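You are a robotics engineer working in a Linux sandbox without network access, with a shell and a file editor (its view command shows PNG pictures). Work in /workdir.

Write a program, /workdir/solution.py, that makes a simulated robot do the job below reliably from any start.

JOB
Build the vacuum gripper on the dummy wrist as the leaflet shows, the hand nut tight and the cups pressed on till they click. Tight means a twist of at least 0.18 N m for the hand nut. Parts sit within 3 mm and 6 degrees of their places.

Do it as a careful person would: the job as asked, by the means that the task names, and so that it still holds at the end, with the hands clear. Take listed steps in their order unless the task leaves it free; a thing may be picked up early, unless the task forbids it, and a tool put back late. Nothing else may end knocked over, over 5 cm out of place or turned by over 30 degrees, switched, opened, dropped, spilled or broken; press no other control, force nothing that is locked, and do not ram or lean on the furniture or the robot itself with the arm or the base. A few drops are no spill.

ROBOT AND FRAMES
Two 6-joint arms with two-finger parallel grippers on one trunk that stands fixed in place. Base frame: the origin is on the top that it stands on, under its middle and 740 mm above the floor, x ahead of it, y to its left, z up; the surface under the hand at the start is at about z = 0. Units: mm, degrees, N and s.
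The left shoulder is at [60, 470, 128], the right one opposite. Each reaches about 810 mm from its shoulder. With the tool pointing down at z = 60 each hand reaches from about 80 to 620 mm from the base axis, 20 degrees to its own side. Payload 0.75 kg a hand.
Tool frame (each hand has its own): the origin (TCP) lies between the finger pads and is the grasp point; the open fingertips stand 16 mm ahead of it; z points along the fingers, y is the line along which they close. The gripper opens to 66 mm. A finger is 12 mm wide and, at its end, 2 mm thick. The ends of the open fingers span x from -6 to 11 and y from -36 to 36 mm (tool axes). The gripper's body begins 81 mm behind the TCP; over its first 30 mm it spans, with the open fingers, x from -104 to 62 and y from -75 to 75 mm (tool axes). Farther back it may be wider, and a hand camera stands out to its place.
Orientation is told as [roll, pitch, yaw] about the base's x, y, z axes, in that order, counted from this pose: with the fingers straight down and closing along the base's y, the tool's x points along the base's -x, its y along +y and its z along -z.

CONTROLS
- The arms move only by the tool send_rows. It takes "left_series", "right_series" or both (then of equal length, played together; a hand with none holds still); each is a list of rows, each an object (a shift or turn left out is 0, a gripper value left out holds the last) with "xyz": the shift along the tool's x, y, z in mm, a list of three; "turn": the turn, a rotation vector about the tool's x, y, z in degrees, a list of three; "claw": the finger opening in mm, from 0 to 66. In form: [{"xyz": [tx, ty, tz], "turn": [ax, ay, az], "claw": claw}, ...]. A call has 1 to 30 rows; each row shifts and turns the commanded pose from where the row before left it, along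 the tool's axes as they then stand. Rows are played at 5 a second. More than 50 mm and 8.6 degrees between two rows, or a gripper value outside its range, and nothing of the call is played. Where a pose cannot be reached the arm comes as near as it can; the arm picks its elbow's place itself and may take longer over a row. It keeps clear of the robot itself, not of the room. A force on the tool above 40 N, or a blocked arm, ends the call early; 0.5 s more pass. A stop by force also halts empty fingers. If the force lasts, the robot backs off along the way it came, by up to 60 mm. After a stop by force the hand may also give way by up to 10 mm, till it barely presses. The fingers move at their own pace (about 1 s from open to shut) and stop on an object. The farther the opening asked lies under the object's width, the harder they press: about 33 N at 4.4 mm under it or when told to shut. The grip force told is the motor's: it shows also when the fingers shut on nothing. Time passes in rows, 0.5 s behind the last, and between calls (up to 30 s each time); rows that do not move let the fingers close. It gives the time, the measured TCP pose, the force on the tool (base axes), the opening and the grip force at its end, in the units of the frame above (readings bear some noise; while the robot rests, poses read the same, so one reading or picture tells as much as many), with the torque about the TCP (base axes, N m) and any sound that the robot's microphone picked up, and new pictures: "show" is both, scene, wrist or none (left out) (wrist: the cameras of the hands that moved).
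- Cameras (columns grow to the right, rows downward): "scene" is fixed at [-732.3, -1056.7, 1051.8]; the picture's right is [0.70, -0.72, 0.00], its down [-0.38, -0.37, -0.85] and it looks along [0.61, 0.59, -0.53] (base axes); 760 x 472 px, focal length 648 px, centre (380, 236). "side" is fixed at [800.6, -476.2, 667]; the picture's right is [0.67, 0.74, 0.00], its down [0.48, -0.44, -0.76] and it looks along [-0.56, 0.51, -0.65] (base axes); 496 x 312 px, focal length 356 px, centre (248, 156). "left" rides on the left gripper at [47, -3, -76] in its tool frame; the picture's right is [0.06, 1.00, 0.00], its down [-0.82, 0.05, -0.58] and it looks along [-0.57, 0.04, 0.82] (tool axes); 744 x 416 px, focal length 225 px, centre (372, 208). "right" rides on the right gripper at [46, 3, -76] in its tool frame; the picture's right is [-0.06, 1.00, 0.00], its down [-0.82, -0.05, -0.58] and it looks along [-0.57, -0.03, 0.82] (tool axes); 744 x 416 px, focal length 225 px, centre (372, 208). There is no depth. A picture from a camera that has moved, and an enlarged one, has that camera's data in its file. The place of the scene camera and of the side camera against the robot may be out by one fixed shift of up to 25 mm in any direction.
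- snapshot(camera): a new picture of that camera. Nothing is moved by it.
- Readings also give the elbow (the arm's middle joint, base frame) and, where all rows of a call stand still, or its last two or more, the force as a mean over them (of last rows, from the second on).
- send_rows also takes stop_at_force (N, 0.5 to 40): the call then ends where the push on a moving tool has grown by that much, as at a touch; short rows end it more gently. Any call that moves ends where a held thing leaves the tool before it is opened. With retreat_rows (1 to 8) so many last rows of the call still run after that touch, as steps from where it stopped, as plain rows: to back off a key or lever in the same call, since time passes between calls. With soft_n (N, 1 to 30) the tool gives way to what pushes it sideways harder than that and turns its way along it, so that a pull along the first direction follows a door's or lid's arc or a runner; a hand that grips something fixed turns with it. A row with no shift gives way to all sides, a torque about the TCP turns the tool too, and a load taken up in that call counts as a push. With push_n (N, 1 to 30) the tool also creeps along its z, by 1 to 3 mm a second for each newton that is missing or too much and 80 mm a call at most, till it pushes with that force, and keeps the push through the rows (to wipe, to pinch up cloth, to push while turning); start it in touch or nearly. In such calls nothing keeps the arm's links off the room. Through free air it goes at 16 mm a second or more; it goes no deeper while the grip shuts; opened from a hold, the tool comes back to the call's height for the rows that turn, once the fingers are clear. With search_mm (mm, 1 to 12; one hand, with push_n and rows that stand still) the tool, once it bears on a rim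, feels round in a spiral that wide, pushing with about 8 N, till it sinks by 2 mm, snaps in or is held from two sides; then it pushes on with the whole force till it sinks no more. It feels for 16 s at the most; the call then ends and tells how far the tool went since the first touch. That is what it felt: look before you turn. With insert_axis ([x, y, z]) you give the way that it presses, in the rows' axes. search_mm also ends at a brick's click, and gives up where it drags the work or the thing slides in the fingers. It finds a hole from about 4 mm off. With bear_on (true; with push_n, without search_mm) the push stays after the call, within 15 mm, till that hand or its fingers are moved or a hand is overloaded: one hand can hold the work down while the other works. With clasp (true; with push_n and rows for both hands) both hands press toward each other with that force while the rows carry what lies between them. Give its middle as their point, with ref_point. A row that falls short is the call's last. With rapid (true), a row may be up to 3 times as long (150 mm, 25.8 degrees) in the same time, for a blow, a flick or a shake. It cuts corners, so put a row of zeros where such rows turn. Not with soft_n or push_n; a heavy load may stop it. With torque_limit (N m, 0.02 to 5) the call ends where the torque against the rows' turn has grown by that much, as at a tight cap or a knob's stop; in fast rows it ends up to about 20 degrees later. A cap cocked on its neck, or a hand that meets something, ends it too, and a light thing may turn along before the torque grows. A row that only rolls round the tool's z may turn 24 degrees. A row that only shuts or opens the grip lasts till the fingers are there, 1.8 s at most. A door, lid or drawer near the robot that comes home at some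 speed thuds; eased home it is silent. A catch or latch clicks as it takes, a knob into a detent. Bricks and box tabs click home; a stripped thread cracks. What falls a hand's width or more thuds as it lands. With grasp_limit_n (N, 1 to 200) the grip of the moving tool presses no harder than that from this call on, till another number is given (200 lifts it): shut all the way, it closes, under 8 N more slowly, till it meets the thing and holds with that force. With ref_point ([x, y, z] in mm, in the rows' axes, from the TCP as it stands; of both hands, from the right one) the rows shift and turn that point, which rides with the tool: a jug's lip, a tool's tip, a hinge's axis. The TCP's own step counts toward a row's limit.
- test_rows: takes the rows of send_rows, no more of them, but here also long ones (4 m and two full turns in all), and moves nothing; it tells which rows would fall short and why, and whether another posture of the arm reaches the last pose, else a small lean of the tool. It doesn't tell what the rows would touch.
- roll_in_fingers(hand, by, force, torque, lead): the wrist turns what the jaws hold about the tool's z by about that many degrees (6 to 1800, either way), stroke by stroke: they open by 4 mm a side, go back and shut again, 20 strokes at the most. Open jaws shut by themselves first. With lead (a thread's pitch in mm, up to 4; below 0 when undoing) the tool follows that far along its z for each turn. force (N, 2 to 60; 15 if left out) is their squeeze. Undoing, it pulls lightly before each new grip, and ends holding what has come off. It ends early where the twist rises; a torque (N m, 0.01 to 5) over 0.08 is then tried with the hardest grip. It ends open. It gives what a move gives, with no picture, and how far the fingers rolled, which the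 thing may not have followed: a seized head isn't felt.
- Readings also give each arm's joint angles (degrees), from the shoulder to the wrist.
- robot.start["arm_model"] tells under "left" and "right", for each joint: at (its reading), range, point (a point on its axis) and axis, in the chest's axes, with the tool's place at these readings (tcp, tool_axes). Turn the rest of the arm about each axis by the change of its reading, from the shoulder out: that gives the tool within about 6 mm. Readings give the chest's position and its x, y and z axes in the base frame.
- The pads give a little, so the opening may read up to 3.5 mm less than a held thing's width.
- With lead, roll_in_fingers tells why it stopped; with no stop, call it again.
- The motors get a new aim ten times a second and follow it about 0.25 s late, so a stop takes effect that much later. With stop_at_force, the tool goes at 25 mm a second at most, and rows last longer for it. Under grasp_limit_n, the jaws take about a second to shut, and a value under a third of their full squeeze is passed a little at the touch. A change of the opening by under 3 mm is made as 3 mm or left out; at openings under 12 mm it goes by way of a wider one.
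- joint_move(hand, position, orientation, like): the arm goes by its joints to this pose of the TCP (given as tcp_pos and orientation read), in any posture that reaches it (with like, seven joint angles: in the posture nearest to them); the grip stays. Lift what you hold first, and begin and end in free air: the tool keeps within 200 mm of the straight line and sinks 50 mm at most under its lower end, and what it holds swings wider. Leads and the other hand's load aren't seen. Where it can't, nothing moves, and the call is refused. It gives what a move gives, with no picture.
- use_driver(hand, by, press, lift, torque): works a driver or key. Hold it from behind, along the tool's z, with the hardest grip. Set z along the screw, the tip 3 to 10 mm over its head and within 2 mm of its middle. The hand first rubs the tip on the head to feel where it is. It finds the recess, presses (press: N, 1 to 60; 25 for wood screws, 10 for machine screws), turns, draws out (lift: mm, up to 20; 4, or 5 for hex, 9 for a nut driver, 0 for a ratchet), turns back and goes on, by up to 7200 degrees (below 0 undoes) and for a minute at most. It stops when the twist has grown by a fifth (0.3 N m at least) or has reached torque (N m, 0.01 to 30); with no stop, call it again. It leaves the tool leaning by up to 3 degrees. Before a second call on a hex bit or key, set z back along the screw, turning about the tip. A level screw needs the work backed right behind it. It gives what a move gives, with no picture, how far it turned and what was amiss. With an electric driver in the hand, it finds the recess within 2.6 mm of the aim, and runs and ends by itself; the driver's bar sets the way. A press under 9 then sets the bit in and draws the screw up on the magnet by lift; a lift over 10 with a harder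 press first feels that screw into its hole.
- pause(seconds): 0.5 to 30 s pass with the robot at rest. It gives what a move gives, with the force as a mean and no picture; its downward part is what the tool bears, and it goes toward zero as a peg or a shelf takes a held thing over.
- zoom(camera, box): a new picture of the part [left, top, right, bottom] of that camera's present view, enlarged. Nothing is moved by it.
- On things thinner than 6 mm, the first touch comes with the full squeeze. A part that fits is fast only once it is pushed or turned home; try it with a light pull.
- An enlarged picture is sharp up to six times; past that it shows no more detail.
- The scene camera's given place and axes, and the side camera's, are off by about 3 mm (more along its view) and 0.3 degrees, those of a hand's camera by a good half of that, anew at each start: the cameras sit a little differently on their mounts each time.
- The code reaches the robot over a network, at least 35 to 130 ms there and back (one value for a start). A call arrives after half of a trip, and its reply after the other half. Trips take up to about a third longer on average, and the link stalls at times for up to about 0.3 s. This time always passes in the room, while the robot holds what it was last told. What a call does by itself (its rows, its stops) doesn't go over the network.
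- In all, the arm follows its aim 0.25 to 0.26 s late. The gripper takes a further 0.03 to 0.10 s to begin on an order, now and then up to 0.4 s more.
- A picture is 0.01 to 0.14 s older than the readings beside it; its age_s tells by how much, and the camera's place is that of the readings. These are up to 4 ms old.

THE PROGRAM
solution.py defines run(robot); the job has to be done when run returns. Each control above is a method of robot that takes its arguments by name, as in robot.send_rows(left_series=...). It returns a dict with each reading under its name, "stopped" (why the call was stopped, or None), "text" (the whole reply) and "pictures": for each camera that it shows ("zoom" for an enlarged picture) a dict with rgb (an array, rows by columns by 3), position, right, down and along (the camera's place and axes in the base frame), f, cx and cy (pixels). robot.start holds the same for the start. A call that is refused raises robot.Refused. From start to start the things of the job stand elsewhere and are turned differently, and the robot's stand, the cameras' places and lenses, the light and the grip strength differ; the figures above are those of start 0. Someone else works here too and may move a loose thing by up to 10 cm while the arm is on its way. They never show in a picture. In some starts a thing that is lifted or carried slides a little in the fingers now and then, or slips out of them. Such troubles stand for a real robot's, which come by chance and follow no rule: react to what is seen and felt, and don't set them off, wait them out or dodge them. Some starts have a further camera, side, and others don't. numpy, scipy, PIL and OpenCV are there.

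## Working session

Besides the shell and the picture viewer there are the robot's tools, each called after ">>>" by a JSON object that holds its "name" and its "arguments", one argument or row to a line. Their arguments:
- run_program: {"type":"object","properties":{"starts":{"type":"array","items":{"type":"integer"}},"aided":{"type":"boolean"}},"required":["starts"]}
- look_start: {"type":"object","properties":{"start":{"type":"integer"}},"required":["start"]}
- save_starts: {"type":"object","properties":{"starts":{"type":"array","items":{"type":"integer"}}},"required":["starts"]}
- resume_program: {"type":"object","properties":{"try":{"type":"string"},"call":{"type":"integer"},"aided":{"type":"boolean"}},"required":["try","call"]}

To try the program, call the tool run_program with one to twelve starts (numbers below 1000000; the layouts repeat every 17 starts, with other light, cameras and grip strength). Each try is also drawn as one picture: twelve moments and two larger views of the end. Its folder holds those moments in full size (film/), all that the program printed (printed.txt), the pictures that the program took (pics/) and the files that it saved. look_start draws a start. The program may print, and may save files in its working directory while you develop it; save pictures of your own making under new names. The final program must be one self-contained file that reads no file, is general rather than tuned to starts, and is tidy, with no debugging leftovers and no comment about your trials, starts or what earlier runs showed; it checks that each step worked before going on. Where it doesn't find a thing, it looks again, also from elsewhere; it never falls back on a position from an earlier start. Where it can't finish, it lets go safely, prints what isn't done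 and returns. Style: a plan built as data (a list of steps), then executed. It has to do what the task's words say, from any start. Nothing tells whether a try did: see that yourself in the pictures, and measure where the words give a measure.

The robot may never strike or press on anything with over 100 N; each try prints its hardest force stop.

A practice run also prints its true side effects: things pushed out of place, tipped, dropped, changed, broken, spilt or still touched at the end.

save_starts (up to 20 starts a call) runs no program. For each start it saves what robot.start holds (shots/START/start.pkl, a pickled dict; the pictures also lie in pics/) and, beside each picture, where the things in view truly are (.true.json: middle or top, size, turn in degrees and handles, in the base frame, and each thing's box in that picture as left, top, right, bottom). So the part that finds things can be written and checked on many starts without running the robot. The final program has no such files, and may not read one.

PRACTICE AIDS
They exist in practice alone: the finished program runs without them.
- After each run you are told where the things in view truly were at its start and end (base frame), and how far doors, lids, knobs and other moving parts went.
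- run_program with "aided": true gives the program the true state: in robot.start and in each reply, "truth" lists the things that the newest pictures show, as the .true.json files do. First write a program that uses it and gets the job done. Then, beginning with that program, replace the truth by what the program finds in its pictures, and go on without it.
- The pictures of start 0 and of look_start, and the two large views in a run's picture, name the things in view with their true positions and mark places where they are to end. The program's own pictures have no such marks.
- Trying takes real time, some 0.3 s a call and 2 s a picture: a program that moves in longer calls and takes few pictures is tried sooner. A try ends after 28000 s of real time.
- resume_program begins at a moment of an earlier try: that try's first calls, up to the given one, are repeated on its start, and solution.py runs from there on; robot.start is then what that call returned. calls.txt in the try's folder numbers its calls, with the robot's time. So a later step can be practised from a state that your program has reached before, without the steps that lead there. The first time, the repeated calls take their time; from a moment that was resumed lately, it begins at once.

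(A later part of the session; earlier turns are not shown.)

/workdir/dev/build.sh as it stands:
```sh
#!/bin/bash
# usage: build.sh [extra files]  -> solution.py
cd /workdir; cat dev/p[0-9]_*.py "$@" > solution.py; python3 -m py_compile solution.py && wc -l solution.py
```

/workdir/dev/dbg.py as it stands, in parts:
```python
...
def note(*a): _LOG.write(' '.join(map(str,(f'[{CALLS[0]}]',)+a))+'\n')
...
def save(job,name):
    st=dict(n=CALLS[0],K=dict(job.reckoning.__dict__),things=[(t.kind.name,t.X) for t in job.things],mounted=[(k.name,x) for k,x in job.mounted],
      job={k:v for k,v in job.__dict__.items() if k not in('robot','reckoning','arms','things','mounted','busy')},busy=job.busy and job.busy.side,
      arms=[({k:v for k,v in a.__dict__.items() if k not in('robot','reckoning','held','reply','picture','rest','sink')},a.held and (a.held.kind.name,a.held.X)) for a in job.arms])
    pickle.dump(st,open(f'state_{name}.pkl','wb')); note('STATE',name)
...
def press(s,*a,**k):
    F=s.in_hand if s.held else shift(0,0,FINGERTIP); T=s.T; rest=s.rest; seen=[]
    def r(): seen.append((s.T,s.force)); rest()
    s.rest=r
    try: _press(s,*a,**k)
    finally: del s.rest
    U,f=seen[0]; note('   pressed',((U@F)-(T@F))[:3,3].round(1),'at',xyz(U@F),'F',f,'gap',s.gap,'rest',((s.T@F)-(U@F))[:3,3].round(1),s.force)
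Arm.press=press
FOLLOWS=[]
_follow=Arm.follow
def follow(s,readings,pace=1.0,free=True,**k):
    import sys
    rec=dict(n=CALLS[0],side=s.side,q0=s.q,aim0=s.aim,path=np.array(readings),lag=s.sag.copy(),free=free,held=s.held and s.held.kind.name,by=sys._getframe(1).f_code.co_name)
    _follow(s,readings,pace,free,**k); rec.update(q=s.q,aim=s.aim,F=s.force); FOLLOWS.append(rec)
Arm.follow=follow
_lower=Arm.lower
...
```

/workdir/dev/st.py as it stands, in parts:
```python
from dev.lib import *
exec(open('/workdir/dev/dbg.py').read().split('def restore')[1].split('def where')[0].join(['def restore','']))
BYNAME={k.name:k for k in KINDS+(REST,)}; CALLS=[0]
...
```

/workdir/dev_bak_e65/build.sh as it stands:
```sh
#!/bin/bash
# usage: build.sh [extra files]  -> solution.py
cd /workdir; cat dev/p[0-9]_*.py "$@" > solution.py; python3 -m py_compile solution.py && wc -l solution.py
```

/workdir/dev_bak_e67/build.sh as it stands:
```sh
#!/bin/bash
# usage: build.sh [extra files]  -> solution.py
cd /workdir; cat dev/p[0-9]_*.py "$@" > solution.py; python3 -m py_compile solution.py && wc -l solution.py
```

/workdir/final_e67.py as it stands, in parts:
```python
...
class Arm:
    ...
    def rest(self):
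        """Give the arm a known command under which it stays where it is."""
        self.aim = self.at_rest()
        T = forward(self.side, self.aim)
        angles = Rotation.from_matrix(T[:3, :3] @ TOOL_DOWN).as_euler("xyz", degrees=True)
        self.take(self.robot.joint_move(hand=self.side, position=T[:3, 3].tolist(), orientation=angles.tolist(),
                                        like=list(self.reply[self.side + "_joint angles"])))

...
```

>>> {"name": "run_program", "arguments": {
  "starts": [333,334,335,336,337,338,339,340,341,342,343,344],
  "aided": false
}}

```text
start 333: the program ran to its end; ended at 842 s after 558 calls; force stops 0; side effects: none; picture: runs/073_start333/film.png
truly, at the start (base frame, mm): wrist adapter middle [73.0, 321.0, 8.0], turned -12.0 degrees; vacuum manifold middle [361.0, 285.0, 11.0], turned -91.0 degrees; cup stem middle [224.0, 123.0, 26.0], turned -7.0 degrees; cup stem middle [254.0, -125.0, 26.0], turned 72.0 degrees; cup stem middle [389.0, -336.0, 26.0], turned -28.0 degrees; cup stem middle [61.0, -315.0, 26.0], turned -175.0 degrees; clamp strip middle [258.0, 307.0, 18.0], turned -89.0 degrees; hand nut middle [186.0, -40.0, 9.0], turned -109.0 degrees; suction cup middle [275.0, 104.0, 12.0], turned 10.0 degrees; suction cup middle [389.0, -224.0, 12.0], turned -56.0 degrees; suction cup middle [185.0, -215.0, 12.0], turned -130.0 degrees; suction cup middle [179.0, -441.0, 12.0], turned -36.0 degrees; strip rest middle [258.0, 307.0, 7.0], turned -89.0 degrees; leaflet middle [554.0, 17.0, 133.0], turned -85.0 degrees; stem holder middle [305.0, -255.0, 9.0], turned -90.0 degrees
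truly, at the end (base frame, mm): wrist adapter middle [255.0, -20.0, 50.0], turned -90.0 degrees; vacuum manifold middle [255.0, -20.0, 69.0], turned -90.0 degrees; cup stem middle [256.0, 67.0, 93.0], turned -15.0 degrees; cup stem middle [256.0, 27.0, 93.0], turned 91.0 degrees; cup stem middle [255.0, -67.0, 93.0], turned 15.0 degrees; cup stem middle [254.0, -107.0, 93.0], turned 173.0 degrees; clamp strip middle [255.0, -21.0, 88.0], turned -90.0 degrees; hand nut middle [255.0, -20.0, 101.0], turned 69.0 degrees; suction cup middle [256.0, 67.0, 122.0], turned -20.0 degrees; suction cup middle [256.0, 27.0, 122.0], turned 5.0 degrees; suction cup middle [255.0, -67.0, 122.0], turned -160.0 degrees; suction cup middle [254.0, -107.0, 122.0], turned 8.0 degrees; strip rest middle [259.0, 307.0, 7.0], turned -89.0 degrees; stem holder middle [305.0, -255.0, 9.0], turned -90.0 degrees
fit the manifold: the manifold is no longer where it was
fit the clamp strip: the clamp strip is no longer where it was
The vacuum gripper is built.

start 334: the program ran to its end; ended at 1052 s after 587 calls; force stops 0; side effects: none; picture: runs/073_start334/film.png
truly, at the start (base frame, mm): wrist adapter middle [126.0, 141.0, 8.0], turned 12.0 degrees; vacuum manifold middle [335.0, 162.0, 11.0], turned -108.0 degrees; cup stem middle [187.0, -220.0, 26.0], turned -34.0 degrees; cup stem middle [195.0, -319.0, 26.0], turned 16.0 degrees; cup stem middle [214.0, 28.0, 26.0], turned -12.0 degrees; cup stem middle [247.0, -517.0, 26.0], turned -80.0 degrees; clamp strip middle [174.0, 288.0, 18.0], turned -66.0 degrees; hand nut middle [354.0, -50.0, 9.0], turned -28.0 degrees; suction cup middle [146.0, -99.0, 12.0], turned 100.0 degrees; suction cup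 middle [378.0, -134.0, 12.0], turned -60.0 degrees; suction cup middle [292.0, -178.0, 12.0], turned 60.0 degrees; suction cup middle [182.0, -424.0, 12.0], turned -75.0 degrees; stem holder middle [305.0, -305.0, 9.0], turned -90.0 degrees; leaflet middle [576.0, -119.0, 133.0], turned -93.0 degrees; strip rest middle [174.0, 288.0, 7.0], turned -66.0 degrees
truly, at the end (base frame, mm): wrist adapter middle [255.0, -70.0, 50.0], turned -89.0 degrees; vacuum manifold middle [255.0, -70.0, 69.0], turned 90.0 degrees; cup stem middle [255.0, -117.0, 93.0], turned -45.0 degrees; cup stem middle [255.0, -23.0, 93.0], turned 46.0 degrees; cup stem middle [255.0, -157.0, 93.0], turned -78.0 degrees; cup stem middle [254.0, 17.0, 93.0], turned -15.0 degrees; clamp strip middle [255.0, -70.0, 88.0], turned -90.0 degrees; hand nut middle [255.0, -70.0, 101.0], turned 132.0 degrees; suction cup middle [255.0, -117.0, 122.0], turned -18.0 degrees; suction cup middle [254.0, 17.0, 122.0], turned -43.0 degrees; suction cup middle [255.0, -23.0, 122.0], turned 121.0 degrees; suction cup middle [193.0, -417.0, 13.0], turned -5.0 degrees; stem holder middle [305.0, -305.0, 9.0], turned -90.0 degrees; strip rest middle [174.0, 289.0, 7.0], turned -66.0 degrees
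fit the adapter: the move was stopped: stopped in row 5 (left hand): the held thing left the tool; the commanded pose is now the measured one
fit the cup at -87 mm: the arm fell short of a pose
fit the cup at -87 mm: the arm fell short of a pose
fit the cup at -87 mm: the arm fell short of a pose
fit the cup at -87 mm: the cup is no longer where it was
fit the cup at -87 mm: the arm fell short of a pose
fit the cup at -87 mm: the arm fell short of a pose
fit the cup at -87 mm: the arm fell short of a pose
fit the cup at -87 mm: the arm fell short of a pose
Not done: fit the cup at -87 mm

start 335: the program ran to its end; ended at 780 s after 507 calls; force stops 0; side effects: none; picture: runs/073_start335/film.png
truly, at the start (base frame, mm): wrist adapter middle [404.0, 80.0, 8.0], turned 115.0 degrees; vacuum manifold middle [382.0, 307.0, 11.0], turned 58.0 degrees; cup stem middle [387.0, -152.0, 26.0], turned -136.0 degrees; cup stem middle [513.0, -276.0, 26.0], turned -54.0 degrees; cup stem middle [90.0, -151.0, 26.0], turned -172.0 degrees; cup stem middle [411.0, -90.0, 26.0], turned -36.0 degrees; clamp strip middle [265.0, 315.0, 18.0], turned -90.0 degrees; hand nut middle [136.0, 193.0, 9.0], turned -120.0 degrees; suction cup middle [208.0, -68.0, 12.0], turned 176.0 degrees; suction cup middle [292.0, 80.0, 12.0], turned 138.0 degrees; suction cup middle [446.0, -278.0, 12.0], turned -32.0 degrees; suction cup middle [236.0, -357.0, 12.0], turned 70.0 degrees; stem holder middle [355.0, -255.0, 9.0], turned -90.0 degrees; strip rest middle [265.0, 315.0, 7.0], turned -90.0 degrees; leaflet middle [584.0, 2.0, 133.0], turned -86.0 degrees
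truly, at the end (base frame, mm): wrist adapter middle [305.0, -20.0, 50.0], turned 90.0 degrees; vacuum manifold middle [305.0, -20.0, 69.0], turned -90.0 degrees; cup stem middle [305.0, 27.0, 93.0], turned -122.0 degrees; cup stem middle [305.0, -107.0, 93.0], turned -14.0 degrees; cup stem middle [305.0, 67.0, 93.0], turned 103.0 degrees; cup stem middle [305.0, -67.0, 93.0], turned -17.0 degrees; clamp strip middle [306.0, -21.0, 88.0], turned -90.0 degrees; hand nut middle [305.0, -20.0, 101.0], turned 23.0 degrees; suction cup middle [305.0, 27.0, 122.0], turned -124.0 degrees; suction cup middle [305.0, 67.0, 122.0], turned 140.0 degrees; suction cup middle [305.0, -107.0, 122.0], turned 58.0 degrees; suction cup middle [305.0, -67.0, 122.0], turned 101.0 degrees; strip rest middle [265.0, 315.0, 7.0], turned -90.0 degrees; stem holder middle [355.0, -255.0, 9.0], turned -90.0 degrees
The vacuum gripper is built.

start 336: the program ran to its end; ended at 725 s after 500 calls; force stops 0; side effects: none; picture: runs/073_start336/film.png
truly, at the start (base frame, mm): wrist adapter middle [193.0, 11.0, 8.0], turned 166.0 degrees; vacuum manifold middle [463.0, 232.0, 11.0], turned 14.0 degrees; cup stem middle [245.0, -151.0, 26.0], turned -168.0 degrees; cup stem middle [374.0, -182.0, 26.0], turned 166.0 degrees; cup stem middle [319.0, -181.0, 26.0], turned -111.0 degrees; cup stem middle [168.0, -81.0, 26.0], turned 173.0 degrees; clamp strip middle [219.0, 194.0, 18.0], turned -117.0 degrees; suction cup middle [523.0, -356.0, 12.0], turned -111.0 degrees; suction cup middle [193.0, -262.0, 12.0], turned 26.0 degrees; suction cup middle [289.0, -395.0, 12.0], turned 52.0 degrees; suction cup middle [155.0, -207.0, 12.0], turned 57.0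 degrees; stem holder middle [355.0, -305.0, 9.0], turned -90.0 degrees; strip rest middle [219.0, 194.0, 7.0], turned -117.0 degrees; leaflet middle [609.0, -89.0, 133.0], turned -75.0 degrees
truly, at the end (base frame, mm): wrist adapter middle [305.0, -70.0, 50.0], turned -90.0 degrees; vacuum manifold middle [305.0, -70.0, 69.0], turned -90.0 degrees; cup stem middle [305.0, -157.0, 93.0], turned 74.0 degrees; cup stem middle [305.0, -117.0, 93.0], turned 175.0 degrees; cup stem middle [305.0, -23.0, 93.0], turned -104.0 degrees; cup stem middle [304.0, 17.0, 93.0], turned -165.0 degrees; clamp strip middle [305.0, -70.0, 88.0], turned 90.0 degrees; suction cup middle [305.0, -157.0, 122.0], turned -22.0 degrees; suction cup middle [304.0, 17.0, 122.0], turned 26.0 degrees; suction cup middle [305.0, -23.0, 122.0], turned 126.0 degrees; suction cup middle [305.0, -117.0, 122.0], turned 42.0 degrees; stem holder middle [355.0, -305.0, 9.0], turned -90.0 degrees; strip rest middle [219.0, 194.0, 7.0], turned -117.0 degrees
The vacuum gripper is built.

start 337: the program ran to its end; ended at 707 s after 487 calls; force stops 0; side effects: none; picture: runs/073_start337/film.png
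truly, at the start (base frame, mm): wrist adapter middle [287.0, -211.0, 8.0], turned -141.0 degrees; vacuum manifold middle [285.0, 127.0, 11.0], turned 111.0 degrees; cup stem middle [339.0, -47.0, 26.0], turned 110.0 degrees; cup stem middle [335.0, -326.0, 26.0], turned 32.0 degrees; cup stem middle [130.0, -363.0, 26.0], turned -156.0 degrees; cup stem middle [182.0, -278.0, 26.0], turned -89.0 degrees; clamp strip middle [136.0, 206.0, 18.0], turned -100.0 degrees; hand nut middle [13.0, -207.0, 9.0], turned -162.0 degrees; suction cup middle [187.0, 11.0, 12.0], turned -108.0 degrees; suction cup middle [285.0, -56.0, 12.0], turned -73.0 degrees; suction cup middle [91.0, -190.0, 12.0], turned -104.0 degrees; suction cup middle [83.0, -131.0, 12.0], turned -118.0 degrees; stem holder middle [255.0, -355.0, 9.0], turned -90.0 degrees; leaflet middle [518.0, -188.0, 133.0], turned -103.0 degrees; strip rest middle [136.0, 206.0, 7.0], turned -100.0 degrees
truly, at the end (base frame, mm): wrist adapter middle [205.0, -120.0, 50.0], turned -90.0 degrees; vacuum manifold middle [205.0, -120.0, 69.0], turned 91.0 degrees; cup stem middle [204.0, -33.0, 93.0], turned 135.0 degrees; cup stem middle [206.0, -167.0, 93.0], turned 45.0 degrees; cup stem middle [206.0, -207.0, 93.0], turned -125.0 degrees; cup stem middle [205.0, -73.0, 93.0], turned -75.0 degrees; clamp strip middle [206.0, -121.0, 88.0], turned 91.0 degrees; hand nut middle [205.0, -120.0, 101.0], turned -82.0 degrees; suction cup middle [206.0, -167.0, 122.0], turned -108.0 degrees; suction cup middle [206.0, -207.0, 122.0], turned -11.0 degrees; suction cup middle [204.0, -33.0, 122.0], turned -118.0 degrees; suction cup middle [205.0, -73.0, 122.0], turned -102.0 degrees; stem holder middle [255.0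, -355.0, 9.0], turned -90.0 degrees; strip rest middle [137.0, 206.0, 7.0], turned -100.0 degrees; leaflet middle [518.0, -188.0, 133.0], turned -103.0 degrees
The vacuum gripper is built.

start 338: the program ran to its end; ended at 804 s after 519 calls; force stops 0; side effects: none; picture: runs/073_start338/film.png
truly, at the start (base frame, mm): wrist adapter middle [179.0, 100.0, 8.0], turned -179.0 degrees; vacuum manifold middle [350.0, 232.0, 11.0], turned -57.0 degrees; cup stem middle [349.0, -337.0, 26.0], turned -93.0 degrees; cup stem middle [164.0, -246.0, 26.0], turned -141.0 degrees; cup stem middle [401.0, 13.0, 26.0], turned 5.0 degrees; cup stem middle [159.0, -178.0, 7.0], turned -66.0 degrees; clamp strip middle [111.0, 227.0, 18.0], turned -87.0 degrees; hand nut middle [251.0, 79.0, 9.0], turned 120.0 degrees; suction cup middle [391.0, -108.0, 12.0], turned 0.0 degrees; suction cup middle [114.0, -272.0, 12.0], turned 175.0 degrees; suction cup middle [117.0, -42.0, 12.0], turned 120.0 degrees; suction cup middle [322.0, -250.0, 12.0], turned -49.0 degrees; leaflet middle [572.0, 26.0, 133.0], turned -80.0 degrees; stem holder middle [229.0, -231.0, 9.0], turned -96.0 degrees; strip rest middle [111.0, 227.0, 7.0], turned -87.0 degrees
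truly, at the end (base frame, mm): wrist adapter middle [255.0, -20.0, 50.0], turned 90.0 degrees; vacuum manifold middle [255.0, -20.0, 69.0], turned -89.0 degrees; cup stem middle [255.0, -67.0, 93.0], turned -64.0 degrees; cup stem middle [254.0, 27.0, 93.0], turned -128.0 degrees; cup stem middle [254.0, 67.0, 93.0], turned -14.0 degrees; cup stem middle [256.0, -107.0, 93.0], turned 0.0 degrees; clamp strip middle [255.0, -19.0, 88.0], turned -89.0 degrees; hand nut middle [255.0, -20.0, 101.0], turned 170.0 degrees; suction cup middle [254.0, 27.0, 122.0], turned 47.0 degrees; suction cup middle [256.0, -107.0, 122.0], turned -168.0 degrees; suction cup middle [254.0, 67.0, 122.0], turned 120.0 degrees; suction cup middle [255.0, -67.0, 122.0], turned -33.0 degrees; stem holder middle [229.0, -231.0, 9.0], turned -96.0 degrees; strip rest middle [110.0, 228.0, 7.0], turned -87.0 degrees
fit the manifold: the manifold is no longer where it was
The vacuum gripper is built.

start 339: the program ran to its end; ended at 673 s after 490 calls; force stops 0; side effects: none; picture: runs/073_start339/film.png
truly, at the start (base frame, mm): wrist adapter middle [37.0, 228.0, 8.0], turned 142.0 degrees; vacuum manifold middle [296.0, 213.0, 11.0], turned -175.0 degrees; cup stem middle [370.0, -247.0, 26.0], turned -175.0 degrees; cup stem middle [109.0, -210.0, 26.0], turned 32.0 degrees; cup stem middle [410.0, 113.0, 26.0], turned -102.0 degrees; cup stem middle [205.0, -133.0, 26.0], turned -133.0 degrees; clamp strip middle [259.0, 402.0, 18.0], turned -87.0 degrees; hand nut middle [80.0, 60.0, 9.0], turned 46.0 degrees; suction cup middle [338.0, 69.0, 12.0], turned -171.0 degrees; suction cup middle [157.0, 122.0, 12.0], turned 150.0 degrees; suction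 cup middle [208.0, -226.0, 12.0], turned 175.0 degrees; suction cup middle [58.0, -257.0, 12.0], turned -50.0 degrees; strip rest middle [259.0, 402.0, 7.0], turned -87.0 degrees; stem holder middle [305.0, -205.0, 9.0], turned -90.0 degrees
truly, at the end (base frame, mm): wrist adapter middle [255.0, 30.0, 50.0], turned 90.0 degrees; vacuum manifold middle [255.0, 30.0, 69.0], turned 91.0 degrees; cup stem middle [256.0, -17.0, 93.0], turned -165.0 degrees; cup stem middle [255.0, 77.0, 93.0], turned 46.0 degrees; cup stem middle [254.0, 117.0, 93.0], turned -114.0 degrees; cup stem middle [257.0, -57.0, 93.0], turned -111.0 degrees; clamp strip middle [255.0, 31.0, 88.0], turned -89.0 degrees; hand nut middle [255.0, 30.0, 101.0], turned 166.0 degrees; suction cup middle [255.0, 77.0, 122.0], turned 129.0 degrees; suction cup middle [254.0, 117.0, 122.0], turned -118.0 degrees; suction cup middle [257.0, -57.0, 122.0], turned -153.0 degrees; suction cup middle [256.0, -17.0, 122.0], turned -79.0 degrees; strip rest middle [259.0, 402.0, 7.0], turned -87.0 degrees; stem holder middle [305.0, -205.0, 9.0], turned -90.0 degrees
The vacuum gripper is built.

start 340: the program ran to its end; ended at 850 s after 564 calls; force stops 0; side effects: none; picture: runs/073_start340/film.png
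truly, at the start (base frame, mm): wrist adapter middle [412.0, 288.0, 8.0], turned 140.0 degrees; vacuum manifold middle [181.0, 36.0, 11.0], turned -58.0 degrees; cup stem middle [300.0, 116.0, 26.0], turned 91.0 degrees; cup stem middle [419.0, -260.0, 26.0], turned 11.0 degrees; cup stem middle [460.0, 18.0, 26.0], turned 150.0 degrees; cup stem middle [419.0, -360.0, 26.0], turned 84.0 degrees; clamp strip middle [328.0, 343.0, 18.0], turned -94.0 degrees; hand nut middle [201.0, 388.0, 9.0], turned -151.0 degrees; suction cup middle [430.0, 71.0, 12.0], turned 102.0 degrees; suction cup middle [140.0, -189.0, 12.0], turned -1.0 degrees; suction cup middle [362.0, -39.0, 12.0], turned -64.0 degrees; suction cup middle [433.0, -138.0, 12.0], turned -120.0 degrees; stem holder middle [355.0, -205.0, 9.0], turned -90.0 degrees; strip rest middle [328.0, 343.0, 7.0], turned -94.0 degrees; leaflet middle [600.0, 106.0, 133.0], turned -92.0 degrees
truly, at the end (base frame, mm): wrist adapter middle [305.0, 30.0, 50.0], turned 90.0 degrees; vacuum manifold middle [305.0, 30.0, 69.0], turned -89.0 degrees; cup stem middle [304.0, 118.0, 93.0], turned 96.0 degrees; cup stem middle [305.0, 77.0, 93.0], turned 77.0 degrees; cup stem middle [306.0, -57.0, 93.0], turned 106.0 degrees; cup stem middle [306.0, -17.0, 93.0], turned 136.0 degrees; clamp strip middle [306.0, 31.0, 88.0], turned -90.0 degrees; hand nut middle [305.0, 30.0, 101.0], turned -58.0 degrees; suction cup middle [304.0, 118.0, 122.0], turned 88.0 degrees; suction cup middle [305.0, 77.0, 122.0], turned -17.0 degrees; suction cup middle [306.0, -57.0, 122.0], turned -124.0 degrees; suction cup middle [306.0, -17.0, 122.0], turned -119.0 degrees; strip rest middle [328.0, 343.0, 7.0], turned -94.0 degrees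; stem holder middle [355.0, -205.0, 9.0], turned -90.0 degrees
The vacuum gripper is built.

start 341: the program ran to its end; ended at 758 s after 532 calls; force stops 0; side effects: none; picture: runs/073_start341/film.png
truly, at the start (base frame, mm): wrist adapter middle [164.0, 85.0, 8.0], turned 65.0 degrees; vacuum manifold middle [430.0, 340.0, 11.0], turned -25.0 degrees; cup stem middle [159.0, -8.0, 26.0], turned 66.0 degrees; cup stem middle [219.0, -317.0, 26.0], turned -50.0 degrees; cup stem middle [416.0, -287.0, 26.0], turned 116.0 degrees; cup stem middle [260.0, -348.0, 26.0], turned -58.0 degrees; clamp strip middle [260.0, 257.0, 18.0], turned -93.0 degrees; hand nut middle [319.0, -119.0, 9.0], turned 153.0 degrees; suction cup middle [253.0, -172.0, 12.0], turned 145.0 degrees; suction cup middle [446.0, 59.0, 12.0], turned 28.0 degrees; suction cup middle [395.0, -60.0, 12.0], turned 108.0 degrees; suction cup middle [414.0, -116.0, 12.0], turned 171.0 degrees; stem holder middle [355.0, -255.0, 9.0], turned -90.0 degrees; strip rest middle [260.0, 257.0, 7.0], turned -93.0 degrees; leaflet middle [619.0, -11.0, 133.0], turned -86.0 degrees
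truly, at the end (base frame, mm): wrist adapter middle [305.0, -20.0, 50.0], turned 90.0 degrees; vacuum manifold middle [305.0, -20.0, 69.0], turned -90.0 degrees; cup stem middle [306.0, 67.0, 93.0], turned 75.0 degrees; cup stem middle [305.0, -67.0, 93.0], turned -36.0 degrees; cup stem middle [305.0, -107.0, 93.0], turned 137.0 degrees; cup stem middle [306.0, 27.0, 93.0], turned -22.0 degrees; clamp strip middle [306.0, -21.0, 88.0], turned -91.0 degrees; hand nut middle [305.0, -20.0, 101.0], turned -101.0 degrees; suction cup middle [305.0, -67.0, 122.0], turned -171.0 degrees; suction cup middle [306.0, 67.0, 122.0], turned 13.0 degrees; suction cup middle [305.0, -107.0, 122.0], turned 168.0 degrees; suction cup middle [306.0, 27.0, 122.0], turned 53.0 degrees; strip rest middle [260.0, 257.0, 7.0], turned -93.0 degrees; stem holder middle [355.0, -255.0, 9.0], turned -90.0 degrees
The vacuum gripper is built.

start 342: the program ran to its end; ended at 808 s after 548 calls; force stops 0; side effects: none; picture: runs/073_start342/film.png
truly, at the start (base frame, mm): wrist adapter middle [121.0, 72.0, 8.0], turned -54.0 degrees; vacuum manifold middle [356.0, 200.0, 11.0], turned 94.0 degrees; cup stem middle [351.0, -248.0, 26.0], turned -167.0 degrees; cup stem middle [341.0, -153.0, 26.0], turned 10.0 degrees; cup stem middle [236.0, -284.0, 26.0], turned 100.0 degrees; cup stem middle [293.0, -218.0, 26.0], turned -45.0 degrees; clamp strip middle [235.0, 229.0, 18.0], turned -122.0 degrees; hand nut middle [135.0, -89.0, 9.0], turned 50.0 degrees; suction cup middle [190.0, -353.0, 12.0], turned -88.0 degrees; suction cup middle [115.0, -299.0, 12.0], turned -136.0 degrees; suction cup middle [435.0, -238.0, 12.0], turned 32.0 degrees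; suction cup middle [210.0, -224.0, 12.0], turned -55.0 degrees; strip rest middle [235.0, 229.0, 7.0], turned -122.0 degrees; stem holder middle [305.0, -355.0, 9.0], turned -90.0 degrees; leaflet middle [575.0, -163.0, 133.0], turned -90.0 degrees
truly, at the end (base frame, mm): wrist adapter middle [255.0, -120.0, 50.0], turned -90.0 degrees; vacuum manifold middle [255.0, -120.0, 69.0], turned -90.0 degrees; cup stem middle [255.0, -167.0, 93.0], turned -134.0 degrees; cup stem middle [255.0, -207.0, 93.0], turned 42.0 degrees; cup stem middle [256.0, -33.0, 93.0], turned 105.0 degrees; cup stem middle [256.0, -73.0, 93.0], turned -22.0 degrees; clamp strip middle [256.0, -121.0, 88.0], turned 89.0 degrees; hand nut middle [255.0, -120.0, 101.0], turned 154.0 degrees; suction cup middle [255.0, -167.0, 122.0], turned -105.0 degrees; suction cup middle [256.0, -73.0, 122.0], turned -150.0 degrees; suction cup middle [256.0, -33.0, 122.0], turned -62.0 degrees; suction cup middle [255.0, -207.0, 122.0], turned -163.0 degrees; stem holder middle [305.0, -355.0, 9.0], turned -90.0 degrees; strip rest middle [236.0, 229.0, 7.0], turned -122.0 degrees; leaflet middle [575.0, -163.0, 133.0], turned -90.0 degrees
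fit the cup at +87 mm: the cup is no longer where it was
The vacuum gripper is built.

start 343: the program ran to its end; ended at 836 s after 527 calls; force stops 1, the hardest at 40 N; side effects: none; picture: runs/073_start343/film.png
truly, at the start (base frame, mm): wrist adapter middle [387.0, 24.0, 8.0], turned 160.0 degrees; vacuum manifold middle [141.0, 168.0, 11.0], turned 80.0 degrees; cup stem middle [297.0, -460.0, 26.0], turned -101.0 degrees; cup stem middle [191.0, -202.0, 26.0], turned 11.0 degrees; cup stem middle [420.0, -171.0, 26.0], turned 93.0 degrees; cup stem middle [349.0, -169.0, 26.0], turned -92.0 degrees; clamp strip middle [302.0, 194.0, 18.0], turned -88.0 degrees; hand nut middle [251.0, 36.0, 9.0], turned 105.0 degrees; suction cup middle [229.0, -123.0, 12.0], turned -41.0 degrees; suction cup middle [218.0, -365.0, 12.0], turned 155.0 degrees; suction cup middle [456.0, -321.0, 12.0], turned -141.0 degrees; suction cup middle [333.0, -538.0, 12.0], turned -116.0 degrees; stem holder middle [355.0, -305.0, 9.0], turned -90.0 degrees; strip rest middle [302.0, 194.0, 7.0], turned -88.0 degrees; leaflet middle [597.0, 15.0, 133.0], turned -95.0 degrees
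truly, at the end (base frame, mm): wrist adapter middle [305.0, -70.0, 50.0], turned 90.0 degrees; vacuum manifold middle [305.0, -70.0, 69.0], turned 90.0 degrees; cup stem middle [305.0, 17.0, 93.0], turned -45.0 degrees; cup stem middle [305.0, -23.0, 93.0], turned 15.0 degrees; cup stem middle [305.0, -117.0, 93.0], turned 106.0 degrees; cup stem middle [305.0, -157.0, 93.0], turned -15.0 degrees; clamp strip middle [305.0, -70.0, 88.0], turned -90.0 degrees; hand nut middle [305.0, -70.0, 101.0], turned 171.0 degrees; suction cup middle [305.0, -157.0, 122.0], turned -116.0 degrees; suction cup middle [305.0, -117.0, 122.0], turned -175.0 degrees; suction cup middle [305.0, -23.0, 122.0], turned -66.0 degrees; suction cup middle [305.0, 17.0, 122.0], turned -41.0 degrees; stem holder middle [355.0, -305.0, 9.0], turned -90.0 degrees; strip rest middle [302.0, 194.0, 7.0], turned -88.0 degrees
fit the hand nut: the move was stopped: stopped in row 4 (right hand): the force on the tool passed its limit at 40 N (the readings are from after the stop); the commanded pose is now the measured one
fit the hand nut: the move was stopped: stopped in row 7 (right hand): the held thing left the tool; the commanded pose is now the measured one
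The vacuum gripper is built.

start 344: the program ran to its end; ended at 722 s after 490 calls; force stops 0; side effects: none; picture: runs/073_start344/film.png
truly, at the start (base frame, mm): wrist adapter middle [109.0, 48.0, 8.0], turned 179.0 degrees; vacuum manifold middle [383.0, 265.0, 11.0], turned 95.0 degrees; cup stem middle [224.0, -199.0, 26.0], turned 7.0 degrees; cup stem middle [459.0, -267.0, 26.0], turned 17.0 degrees; cup stem middle [439.0, -318.0, 26.0], turned 139.0 degrees; cup stem middle [411.0, -101.0, 26.0], turned -28.0 degrees; clamp strip middle [271.0, 303.0, 18.0], turned -85.0 degrees; hand nut middle [414.0, 36.0, 9.0], turned -141.0 degrees; suction cup middle [104.0, -305.0, 12.0], turned -174.0 degrees; suction cup middle [103.0, -236.0, 12.0], turned -108.0 degrees; suction cup middle [286.0, -431.0, 12.0], turned 2.0 degrees; suction cup middle [228.0, -430.0, 12.0], turned 158.0 degrees; stem holder middle [355.0, -305.0, 9.0], turned -90.0 degrees; leaflet middle [605.0, -41.0, 133.0], turned -88.0 degrees; strip rest middle [271.0, 303.0, 7.0], turned -85.0 degrees
truly, at the end (base frame, mm): wrist adapter middle [305.0, -70.0, 50.0], turned -90.0 degrees; vacuum manifold middle [305.0, -70.0, 69.0], turned -89.0 degrees; cup stem middle [304.0, -23.0, 93.0], turned 16.0 degrees; cup stem middle [307.0, -157.0, 93.0], turned 36.0 degrees; cup stem middle [306.0, -117.0, 93.0], turned -168.0 degrees; cup stem middle [303.0, 17.0, 93.0], turned -14.0 degrees; clamp strip middle [304.0, -71.0, 88.0], turned 91.0 degrees; hand nut middle [305.0, -70.0, 101.0], turned -106.0 degrees; suction cup middle [307.0, -157.0, 122.0], turned -122.0 degrees; suction cup middle [304.0, -23.0, 122.0], turned -90.0 degrees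; suction cup middle [303.0, 17.0, 122.0], turned 50.0 degrees; suction cup middle [306.0, -117.0, 122.0], turned 175.0 degrees; strip rest middle [271.0, 303.0, 7.0], turned -85.0 degrees; stem holder middle [355.0, -305.0, 9.0], turned -90.0 degrees
fit the cup at -87 mm: the cup is no longer where it was
The vacuum gripper is built.
```

```bash
cd /workdir; sed -n '/STATE cup-87/,$p' runs/069_start317/log.txt | cut -c1-250 | head -60; cat dev/ze.py; tail -130 runs/073_start334/calls.txt | awk '{printf "%s:%s:%s ", $1,$2,substr($4,1,4)}'
```

```text
[478] STATE cup-87
[478] TAKE cup right slant 36 36 cost 2.7 room 12.5 (192.8 -420.3 1.3 | -0.0 tilt 0.2) q [  4.   3. 141.  12.  71.  12.] [ 30.  13. 126.   9.  77.  10.]
[481] PRINT fit the cup at -87 mm: the arm fell short of a pose
[482] TAKE cup right slant 28 28 cost 3.4 room 8.4 (192.8 -420.3 1.3 | -0.0 tilt 0.2) q [ 18.  -2. 142.   2.  68.   2.] [ 44.   6. 132.  -1.  70.  -1.]
[485]    fit cup score 0.84 n 79 (190.7 -420.5 0.6 | -0.0 tilt 0.6) moved [-2.2 -0.2 -0.7 -0.2  0.7 -0. ] sd [0.25 0.25 0.11 1.48 1.48 6.  ]
[485]    obs right ok tool moved [-0.2 -0.2 -0.5] dq [ 0.7  0.  -0.2  0.9 -2.6  2.3] cam [-0.2 -0.9 -0.2] wrist [258.2 -65.6  90.6]
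[488]    settled in 0 off [-0.83 -0.08  0.7  -0.28  0.18 -0.27] F [0.4 0.2 2.3] lag [ 0.29 -0.3  -0.05  0.17  0.73  0.31] gap 43.8
[489]    gap 17.8
[492]    fit cup score 0.27 n 40 (203.3 -342.2 29.1 | 45.0 tilt 1.7) moved [-0.4 -3.5  1.8 -1.7 -0.1  0. ] sd [0.75 0.41 0.68 1.48 3.86 1.5 ]
[492]    fit cup score 0.28 n 42 (202.5 -341.7 28.5 | 45.0 tilt 0.9) moved [-0.6 -2.6  1.2 -0.9  0.5  0. ] sd [0.72 0.37 0.57 1.48 3.86 1.48]
[492]    fit cup score 0.34 n 41 (202.0 -341.2 27.7 | 45.1 tilt 0.2) moved [-0.6 -1.8  0.5 -0.2  0.5  0.1] sd [0.65 0.33 0.6  1.49 3.87 1.41]
[492]    fit cup score 0.37 n 42 (200.3 -339.4 26.7 | 45.0 tilt 1.7) moved [-0.5  0.7 -0.5  1.6  0.2 -0.1] sd [0.55 0.28 0.26 1.49 3.79 1.16]
[492]    fit cup score 0.56 n 46 (201.1 -340.3 26.6 | 45.2 tilt 0.3) moved [-0.6 -0.6 -0.6 -0.3  0.5  0.2] sd [0.59 0.27 0.22 1.49 3.89 0.73]
[492]    fit cup score 0.77 n 50 (201.0 -340.1 27.3 | 45.3 tilt 0.0) moved [-0.6 -0.3  0.  -0.1  0.4  0.3] sd [0.64 0.28 0.11 1.48 3.88 0.3 ]
[492]    fit cup score 0.62 n 56 (200.7 -340.0 28.3 | 45.4 tilt 0.3) moved [-0.6 -0.1  1.1 -0.1  0.6  0.3] sd [0.71 0.32 0.19 1.48 3.87 0.39]
[492]    fit cup score 0.45 n 69 (200.6 -339.8 27.0 | 45.1 tilt 1.6) moved [-0.6  0.2 -0.3 -1.6  0.6  0. ] sd [0.66 0.3  0.31 1.48 3.9  0.48]
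[494]    settled in 0 off [ 0.26 -0.42  3.1  -0.03 -0.04 -0.06] F [-0.4  0.3  1.5] lag [ 0.2   0.21  0.14 -0.19 -0.06  0.07] gap 17.8
[496]    lowered -0(0.2,-0.4) -1(0.2,-0.1) F [-0.4 -0.5 25.4] tilt 0.2
[497]    leave gap 17.8 F [-1.9 -2.1  5.8]
[500]    fit cup score 0.84 n 79 (199.1 -341.0 -0.4 | -0.0 tilt 0.5) moved [-1.1 -0.9 -0.4 -0.3  0.3 -0. ] sd [0.25 0.25 0.12 1.47 1.47 6.  ]
[500]    obs right ok tool moved [0.1 0.1 0.3] dq [ 0.7 -0.  -0.3  0.9 -2.5  2.3] cam [-0.2 -0.9 -0.2] wrist [258.2 -65.7  90.6]
[500] TAKE cup right slant 0 0 cost 0.2 room 13.5 (199.4 -340.8 -0.1 | -0.0 tilt 0.0) q [ 43. -16. 150.   0.  46.  -2.] [ 58.   6. 101.   0.  73. -32.]
[503]    fit cup score 0.86 n 102 (199.8 -340.3 0.2 | -0.0 tilt 0.2) moved [ 0.4  0.4  0.3 -0.1 -0.1 -0. ] sd [0.08 0.07 0.13 0.32 0.32 6.  ]
[503]    obs right ok tool moved [-0.2 -0.  -0.2] dq [ 0.7 -0.  -0.2  0.9 -2.5  2.3] cam [-0.2 -0.9 -0.2] wrist [258.1 -65.7  90.6]
[506]    settled in 0 off [ 0.35 -0.74  0.43 -0.04 -0.15  0.05] F [0.  0.8 2.2] lag [ 0.12 -0.14 -0.05 -0.38  0.39 -0.11] gap 43.8
[507]    gap 17.8
[510]    fit cup score 0.50 n 52 (263.1 -152.1 137.7 | 89.8 tilt 2.2) moved [ 0.1 -4.1  1.1 -1.9  0.2 -0.8] sd [0.14 0.09 0.26 0.54 0.31 1.5 ]
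[510]    fit cup score 0.53 n 52 (262.3 -151.6 137.0 | 89.7 tilt 2.2) moved [ 0.6 -3.3  0.4 -1.9 -0.1 -0.9] sd [0.24 0.15 0.41 0.69 0.43 1.46]
[510]    fit cup score 0.61 n 54 (259.8 -151.0 135.8 | 91.1 tilt 0.8) moved [ 1.2 -0.9 -0.8  1.1 -0.1  0.5] sd [0.17 0.13 0.24 0.69 0.33 1.23]
[510]    fit cup score 0.70 n 60 (260.5 -150.6 135.6 | 91.3 tilt 1.3) moved [ 1.6 -1.5 -0.9 -0.8 -0.6  0.7] sd [0.12 0.07 0.18 0.45 0.25 0.75]
[510]    fit cup score 0.77 n 66 (260.3 -151.9 137.1 | 91.0 tilt 1.0) moved [ 0.3 -1.3  0.5 -0.6  0.5  0.4] sd [0.09 0.06 0.13 0.35 0.19 0.42]
[510]    fit cup score 0.58 n 74 (259.9 -152.4 138.0 | 90.9 tilt 0.4) moved [-0.1 -0.9  1.4  0.3  0.6  0.3] sd [0.12 0.09 0.21 0.56 0.28 0.51]
[510]    fit cup score 0.43 n 82 (260.3 -152.6 138.3 | 90.2 tilt 1.6) moved [-0.4 -1.3  1.8 -1.1  0.9 -0.4] sd [0.15 0.12 0.25 0.73 0.31 0.6 ]
[510]    fit cup score 0.35 n 97 (259.0 -152.2 138.3 | 91.0 tilt 0.2) moved [-0.  -0.   1.8  0.1  0.2  0.3] sd [0.19 0.13 0.32 0.73 0.46 0.62]
[511]    fit build score 0.92 n 259 (258.3 -65.3 0.2 | 90.7 tilt 0.2) moved [ 0.4 -0.2  0.2  0.2  0.   0.1] sd [0.12 0.13 0.45 0.19 0.26 0.09]
[511]    obs right ok tool moved [-0.1 -0.3 -0.3] dq [ 0.7 -0.  -0.2  0.9 -2.5  2.3] cam [-0.2 -0.9 -0.2] wrist [258.3 -65.7  90.7]
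[515]    settled in 0 off [ 0.29  0.44 12.3  -0.23  0.06  0.  ] F [0.9 0.  1.7] lag [-0.07  0.47 -0.06 -0.36  0.07  0.28] gap 26.4
[520]    lowered 8(-0.1,-0.4) 5(0.3,0.3) 3(0.5,0.1) 1(0.2,0.6) 1(0.7,1.2) F [-1.3 -3.9 14.5] tilt 0.6
[521]    bear 12 off [ 0.06 -0.04 -0.02  0.46 -0.03 -0.04] F [-0.9 -1.6 15.3] lag [-0.11 -0.79 -0.57 -0.1  -0.17 -0.09] gap 26.4
[522]    send_rows {} t 784.6 heard: snap
[522]    bear 18 off [ 0.   -0.63 -0.95  0.25  0.16 -0.14] F [ 0.6 -0.6 20.1] lag [-0.18 -1.11 -0.99 -0.15  0.13 -0.06] gap 26.4
[527]    fit cup score 0.86 n 103 (259.5 -152.8 110.2 | 90.7 tilt 0.2) moved [-0.1 -0.2  0.6 -0.2  0.2 -0. ] sd [0.1  0.08 0.15 0.43 0.31 3.  ]
[527] STATE clear_the_hands
[529] PRINT The vacuum gripper is built.
import glob,pickle,re,sys
from lib import *
np.set_printoptions(precision=2,suppress=True,linewidth=200)
d=glob.glob('/workdir/runs/'+sys.argv[1]+'*/')[0]; a,b=map(int,sys.argv[2].split('-'))
for r in pickle.load(open(d+'follows.pkl','rb')):
    if a<=r['n']<=b:
        A,B,C=[forward(r['side'],q) for q in (r['q0'],r['q'],r['path'][-1])]
        print(r['n'],r['by'],'want',(C-A)[:3,3],'got',(B-A)[:3,3],'F',r['F']); print('    q0',r['q0'],'lag0',r['q0']-r['aim0'],'\n    dq want',r['path'][-1]-r['q0'],'got',r['q']-r['q0'],'lag',r['q']-r['aim'],'sag',r['lag'])
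458:727.1:send 459:727.2:zoom 460:728.5:send 461:732.9:send 462:733.0:zoom 463:734.5:send 464:735.6:send 465:736.4:send 466:737.6:send 467:739.2:send 468:744.4:send 469:744.5:zoom 470:745.0:zoom 471:746.4:send 472:747.6:send 473:748.4:send 474:749.6:send 475:750.9:send 476:752.1:send 477:753.3:send 478:754.5:send 479:755.7:send 480:757.0:send 481:758.2:send 482:759.4:send 483:760.8:send 484:761.9:send 485:762.7:send 486:764.1:send 487:766.6:send 488:766.7:zoom 489:767.9:send 490:773.5:send 491:773.6:zoom 492:775.5:send 493:776.6:send 494:777.4:send 495:778.4:send 496:780.0:send 497:786.6:send 498:787.7:send 499:787.8:zoom 500:788.3:zoom 501:789.7:send 502:790.9:send 503:791.9:send 504:792.7:send 505:793.5:send 506:794.4:send 507:795.2:send 508:796.0:send 509:797.2:send 510:798.6:send 511:799.7:send 512:800.5:send 513:801.5:send 514:803.7:send 515:803.8:zoom 516:816.7:send 517:822.1:send 518:823.0:join 519:823.8:join 520:844.5:send 521:851.1:send 522:854.9:send 523:855.8:join 524:856.6:join 525:879.4:send 526:886.0:send 527:892.7:send 528:894.7:send 529:895.5:join 530:896.3:join 531:921.0:send 532:927.6:send 533:930.8:send 534:930.9:zoom 535:932.5:send 536:933.5:send 537:934.3:send 538:935.5:send 539:937.3:send 540:943.2:send 541:943.3:zoom 542:945.2:send 543:946.3:send 544:947.1:send 545:948.0:send 546:948.8:send 547:950.0:send 548:952.4:send 549:952.5:zoom 550:953.5:send 551:958.5:send 552:958.6:zoom 553:962.1:send 554:962.2:snap 555:962.5:zoom 556:963.6:join 557:970.4:send 558:977.0:send 559:978.2:send 560:978.3:zoom 561:979.8:send 562:980.7:join 563:981.5:join 564:987.7:send 565:994.3:send 566:998.5:send 567:998.6:zoom 568:1000.0:send 569:1000.8:join 570:1001.6:join 571:1009.5:send 572:1016.2:send 573:1020.4:send 574:1020.5:zoom 575:1022.0:send 576:1023.7:send 577:1024.5:join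 578:1025.3:join 579:1031.6:send 580:1038.2:send 581:1042.6:send 582:1042.7:zoom 583:1043.9:send 584:1044.7:join 585:1045.5:join 586:1050.6:send 587:1051.6:send 
```

View /workdir/runs/073_start334/film.png

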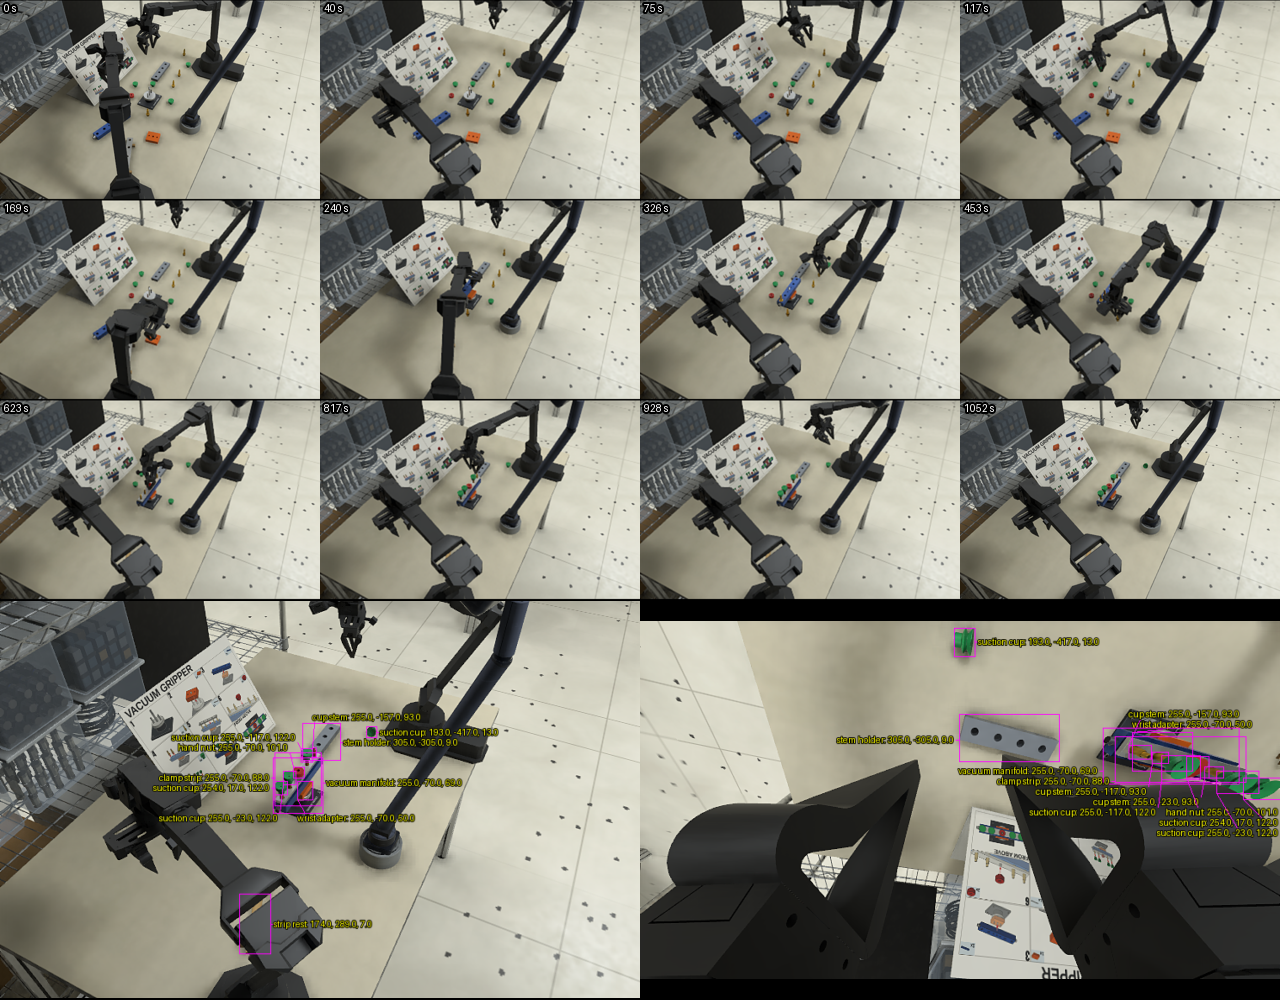

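```bash
cd /workdir; python3 - <<'E'
p='/workdir/dev/dbg.py'; s=open(p).read()
s=s.replace('''    _follow(s,readings,pace,free,**k); rec.update(q=s.q,aim=s.aim,F=s.force); FOLLOWS.append(rec)
''','''    rest=s.rest
    def r():
        note('   SHORT by',rec['by'],'from',rec['q0'].round(1),'to',rec['path'][-1].round(1),'got',s.q.round(1),'aim',s.aim.round(1),'F',s.force,'joints',s.reply[s.side+'_joint angles'],'tcp',s.reply[s.side+'_tcp_pos'],'\\n',rec['path'].round(0),'\\n',s.reply['text'][-700:]); rest()
    had='rest' in s.__dict__; s.rest=r
    try: _follow(s,readings,pace,free,**k)
    finally:
        if had: s.rest=rest
        else: del s.rest
        rec.update(q=s.q,aim=s.aim,F=s.force); FOLLOWS.append(rec)
''')
open(p,'w').write(s)
E
dev/build.sh dev/dbg.py; ls runs/073_start334/pics | grep png | tail -14 | tr '\n' ' '; python3 - <<'E'
from PIL import Image
import glob
fs=sorted(glob.glob('/workdir/runs/073_start334/pics/*.png'),key=lambda p:int(p.split('/')[-1].split('_')[0]))[-12:]
o=Image.new('RGB',(1500,1120))
for k,f in enumerate(fs): o.paste(Image.open(f).resize((500,280)),(500*(k%3),280*(k//3)))
o.save('/workdir/pics/a.png')
E
```

```text
2099 solution.py
539_zoom.png 547_zoom.png 548_zoom.png 563_zoom.png 585_zoom.png 592_zoom.png 600_zoom.png 603_zoom.png 605_right.png 606_zoom.png 612_zoom.png 619_zoom.png 626_zoom.png 635_zoom.png 
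```

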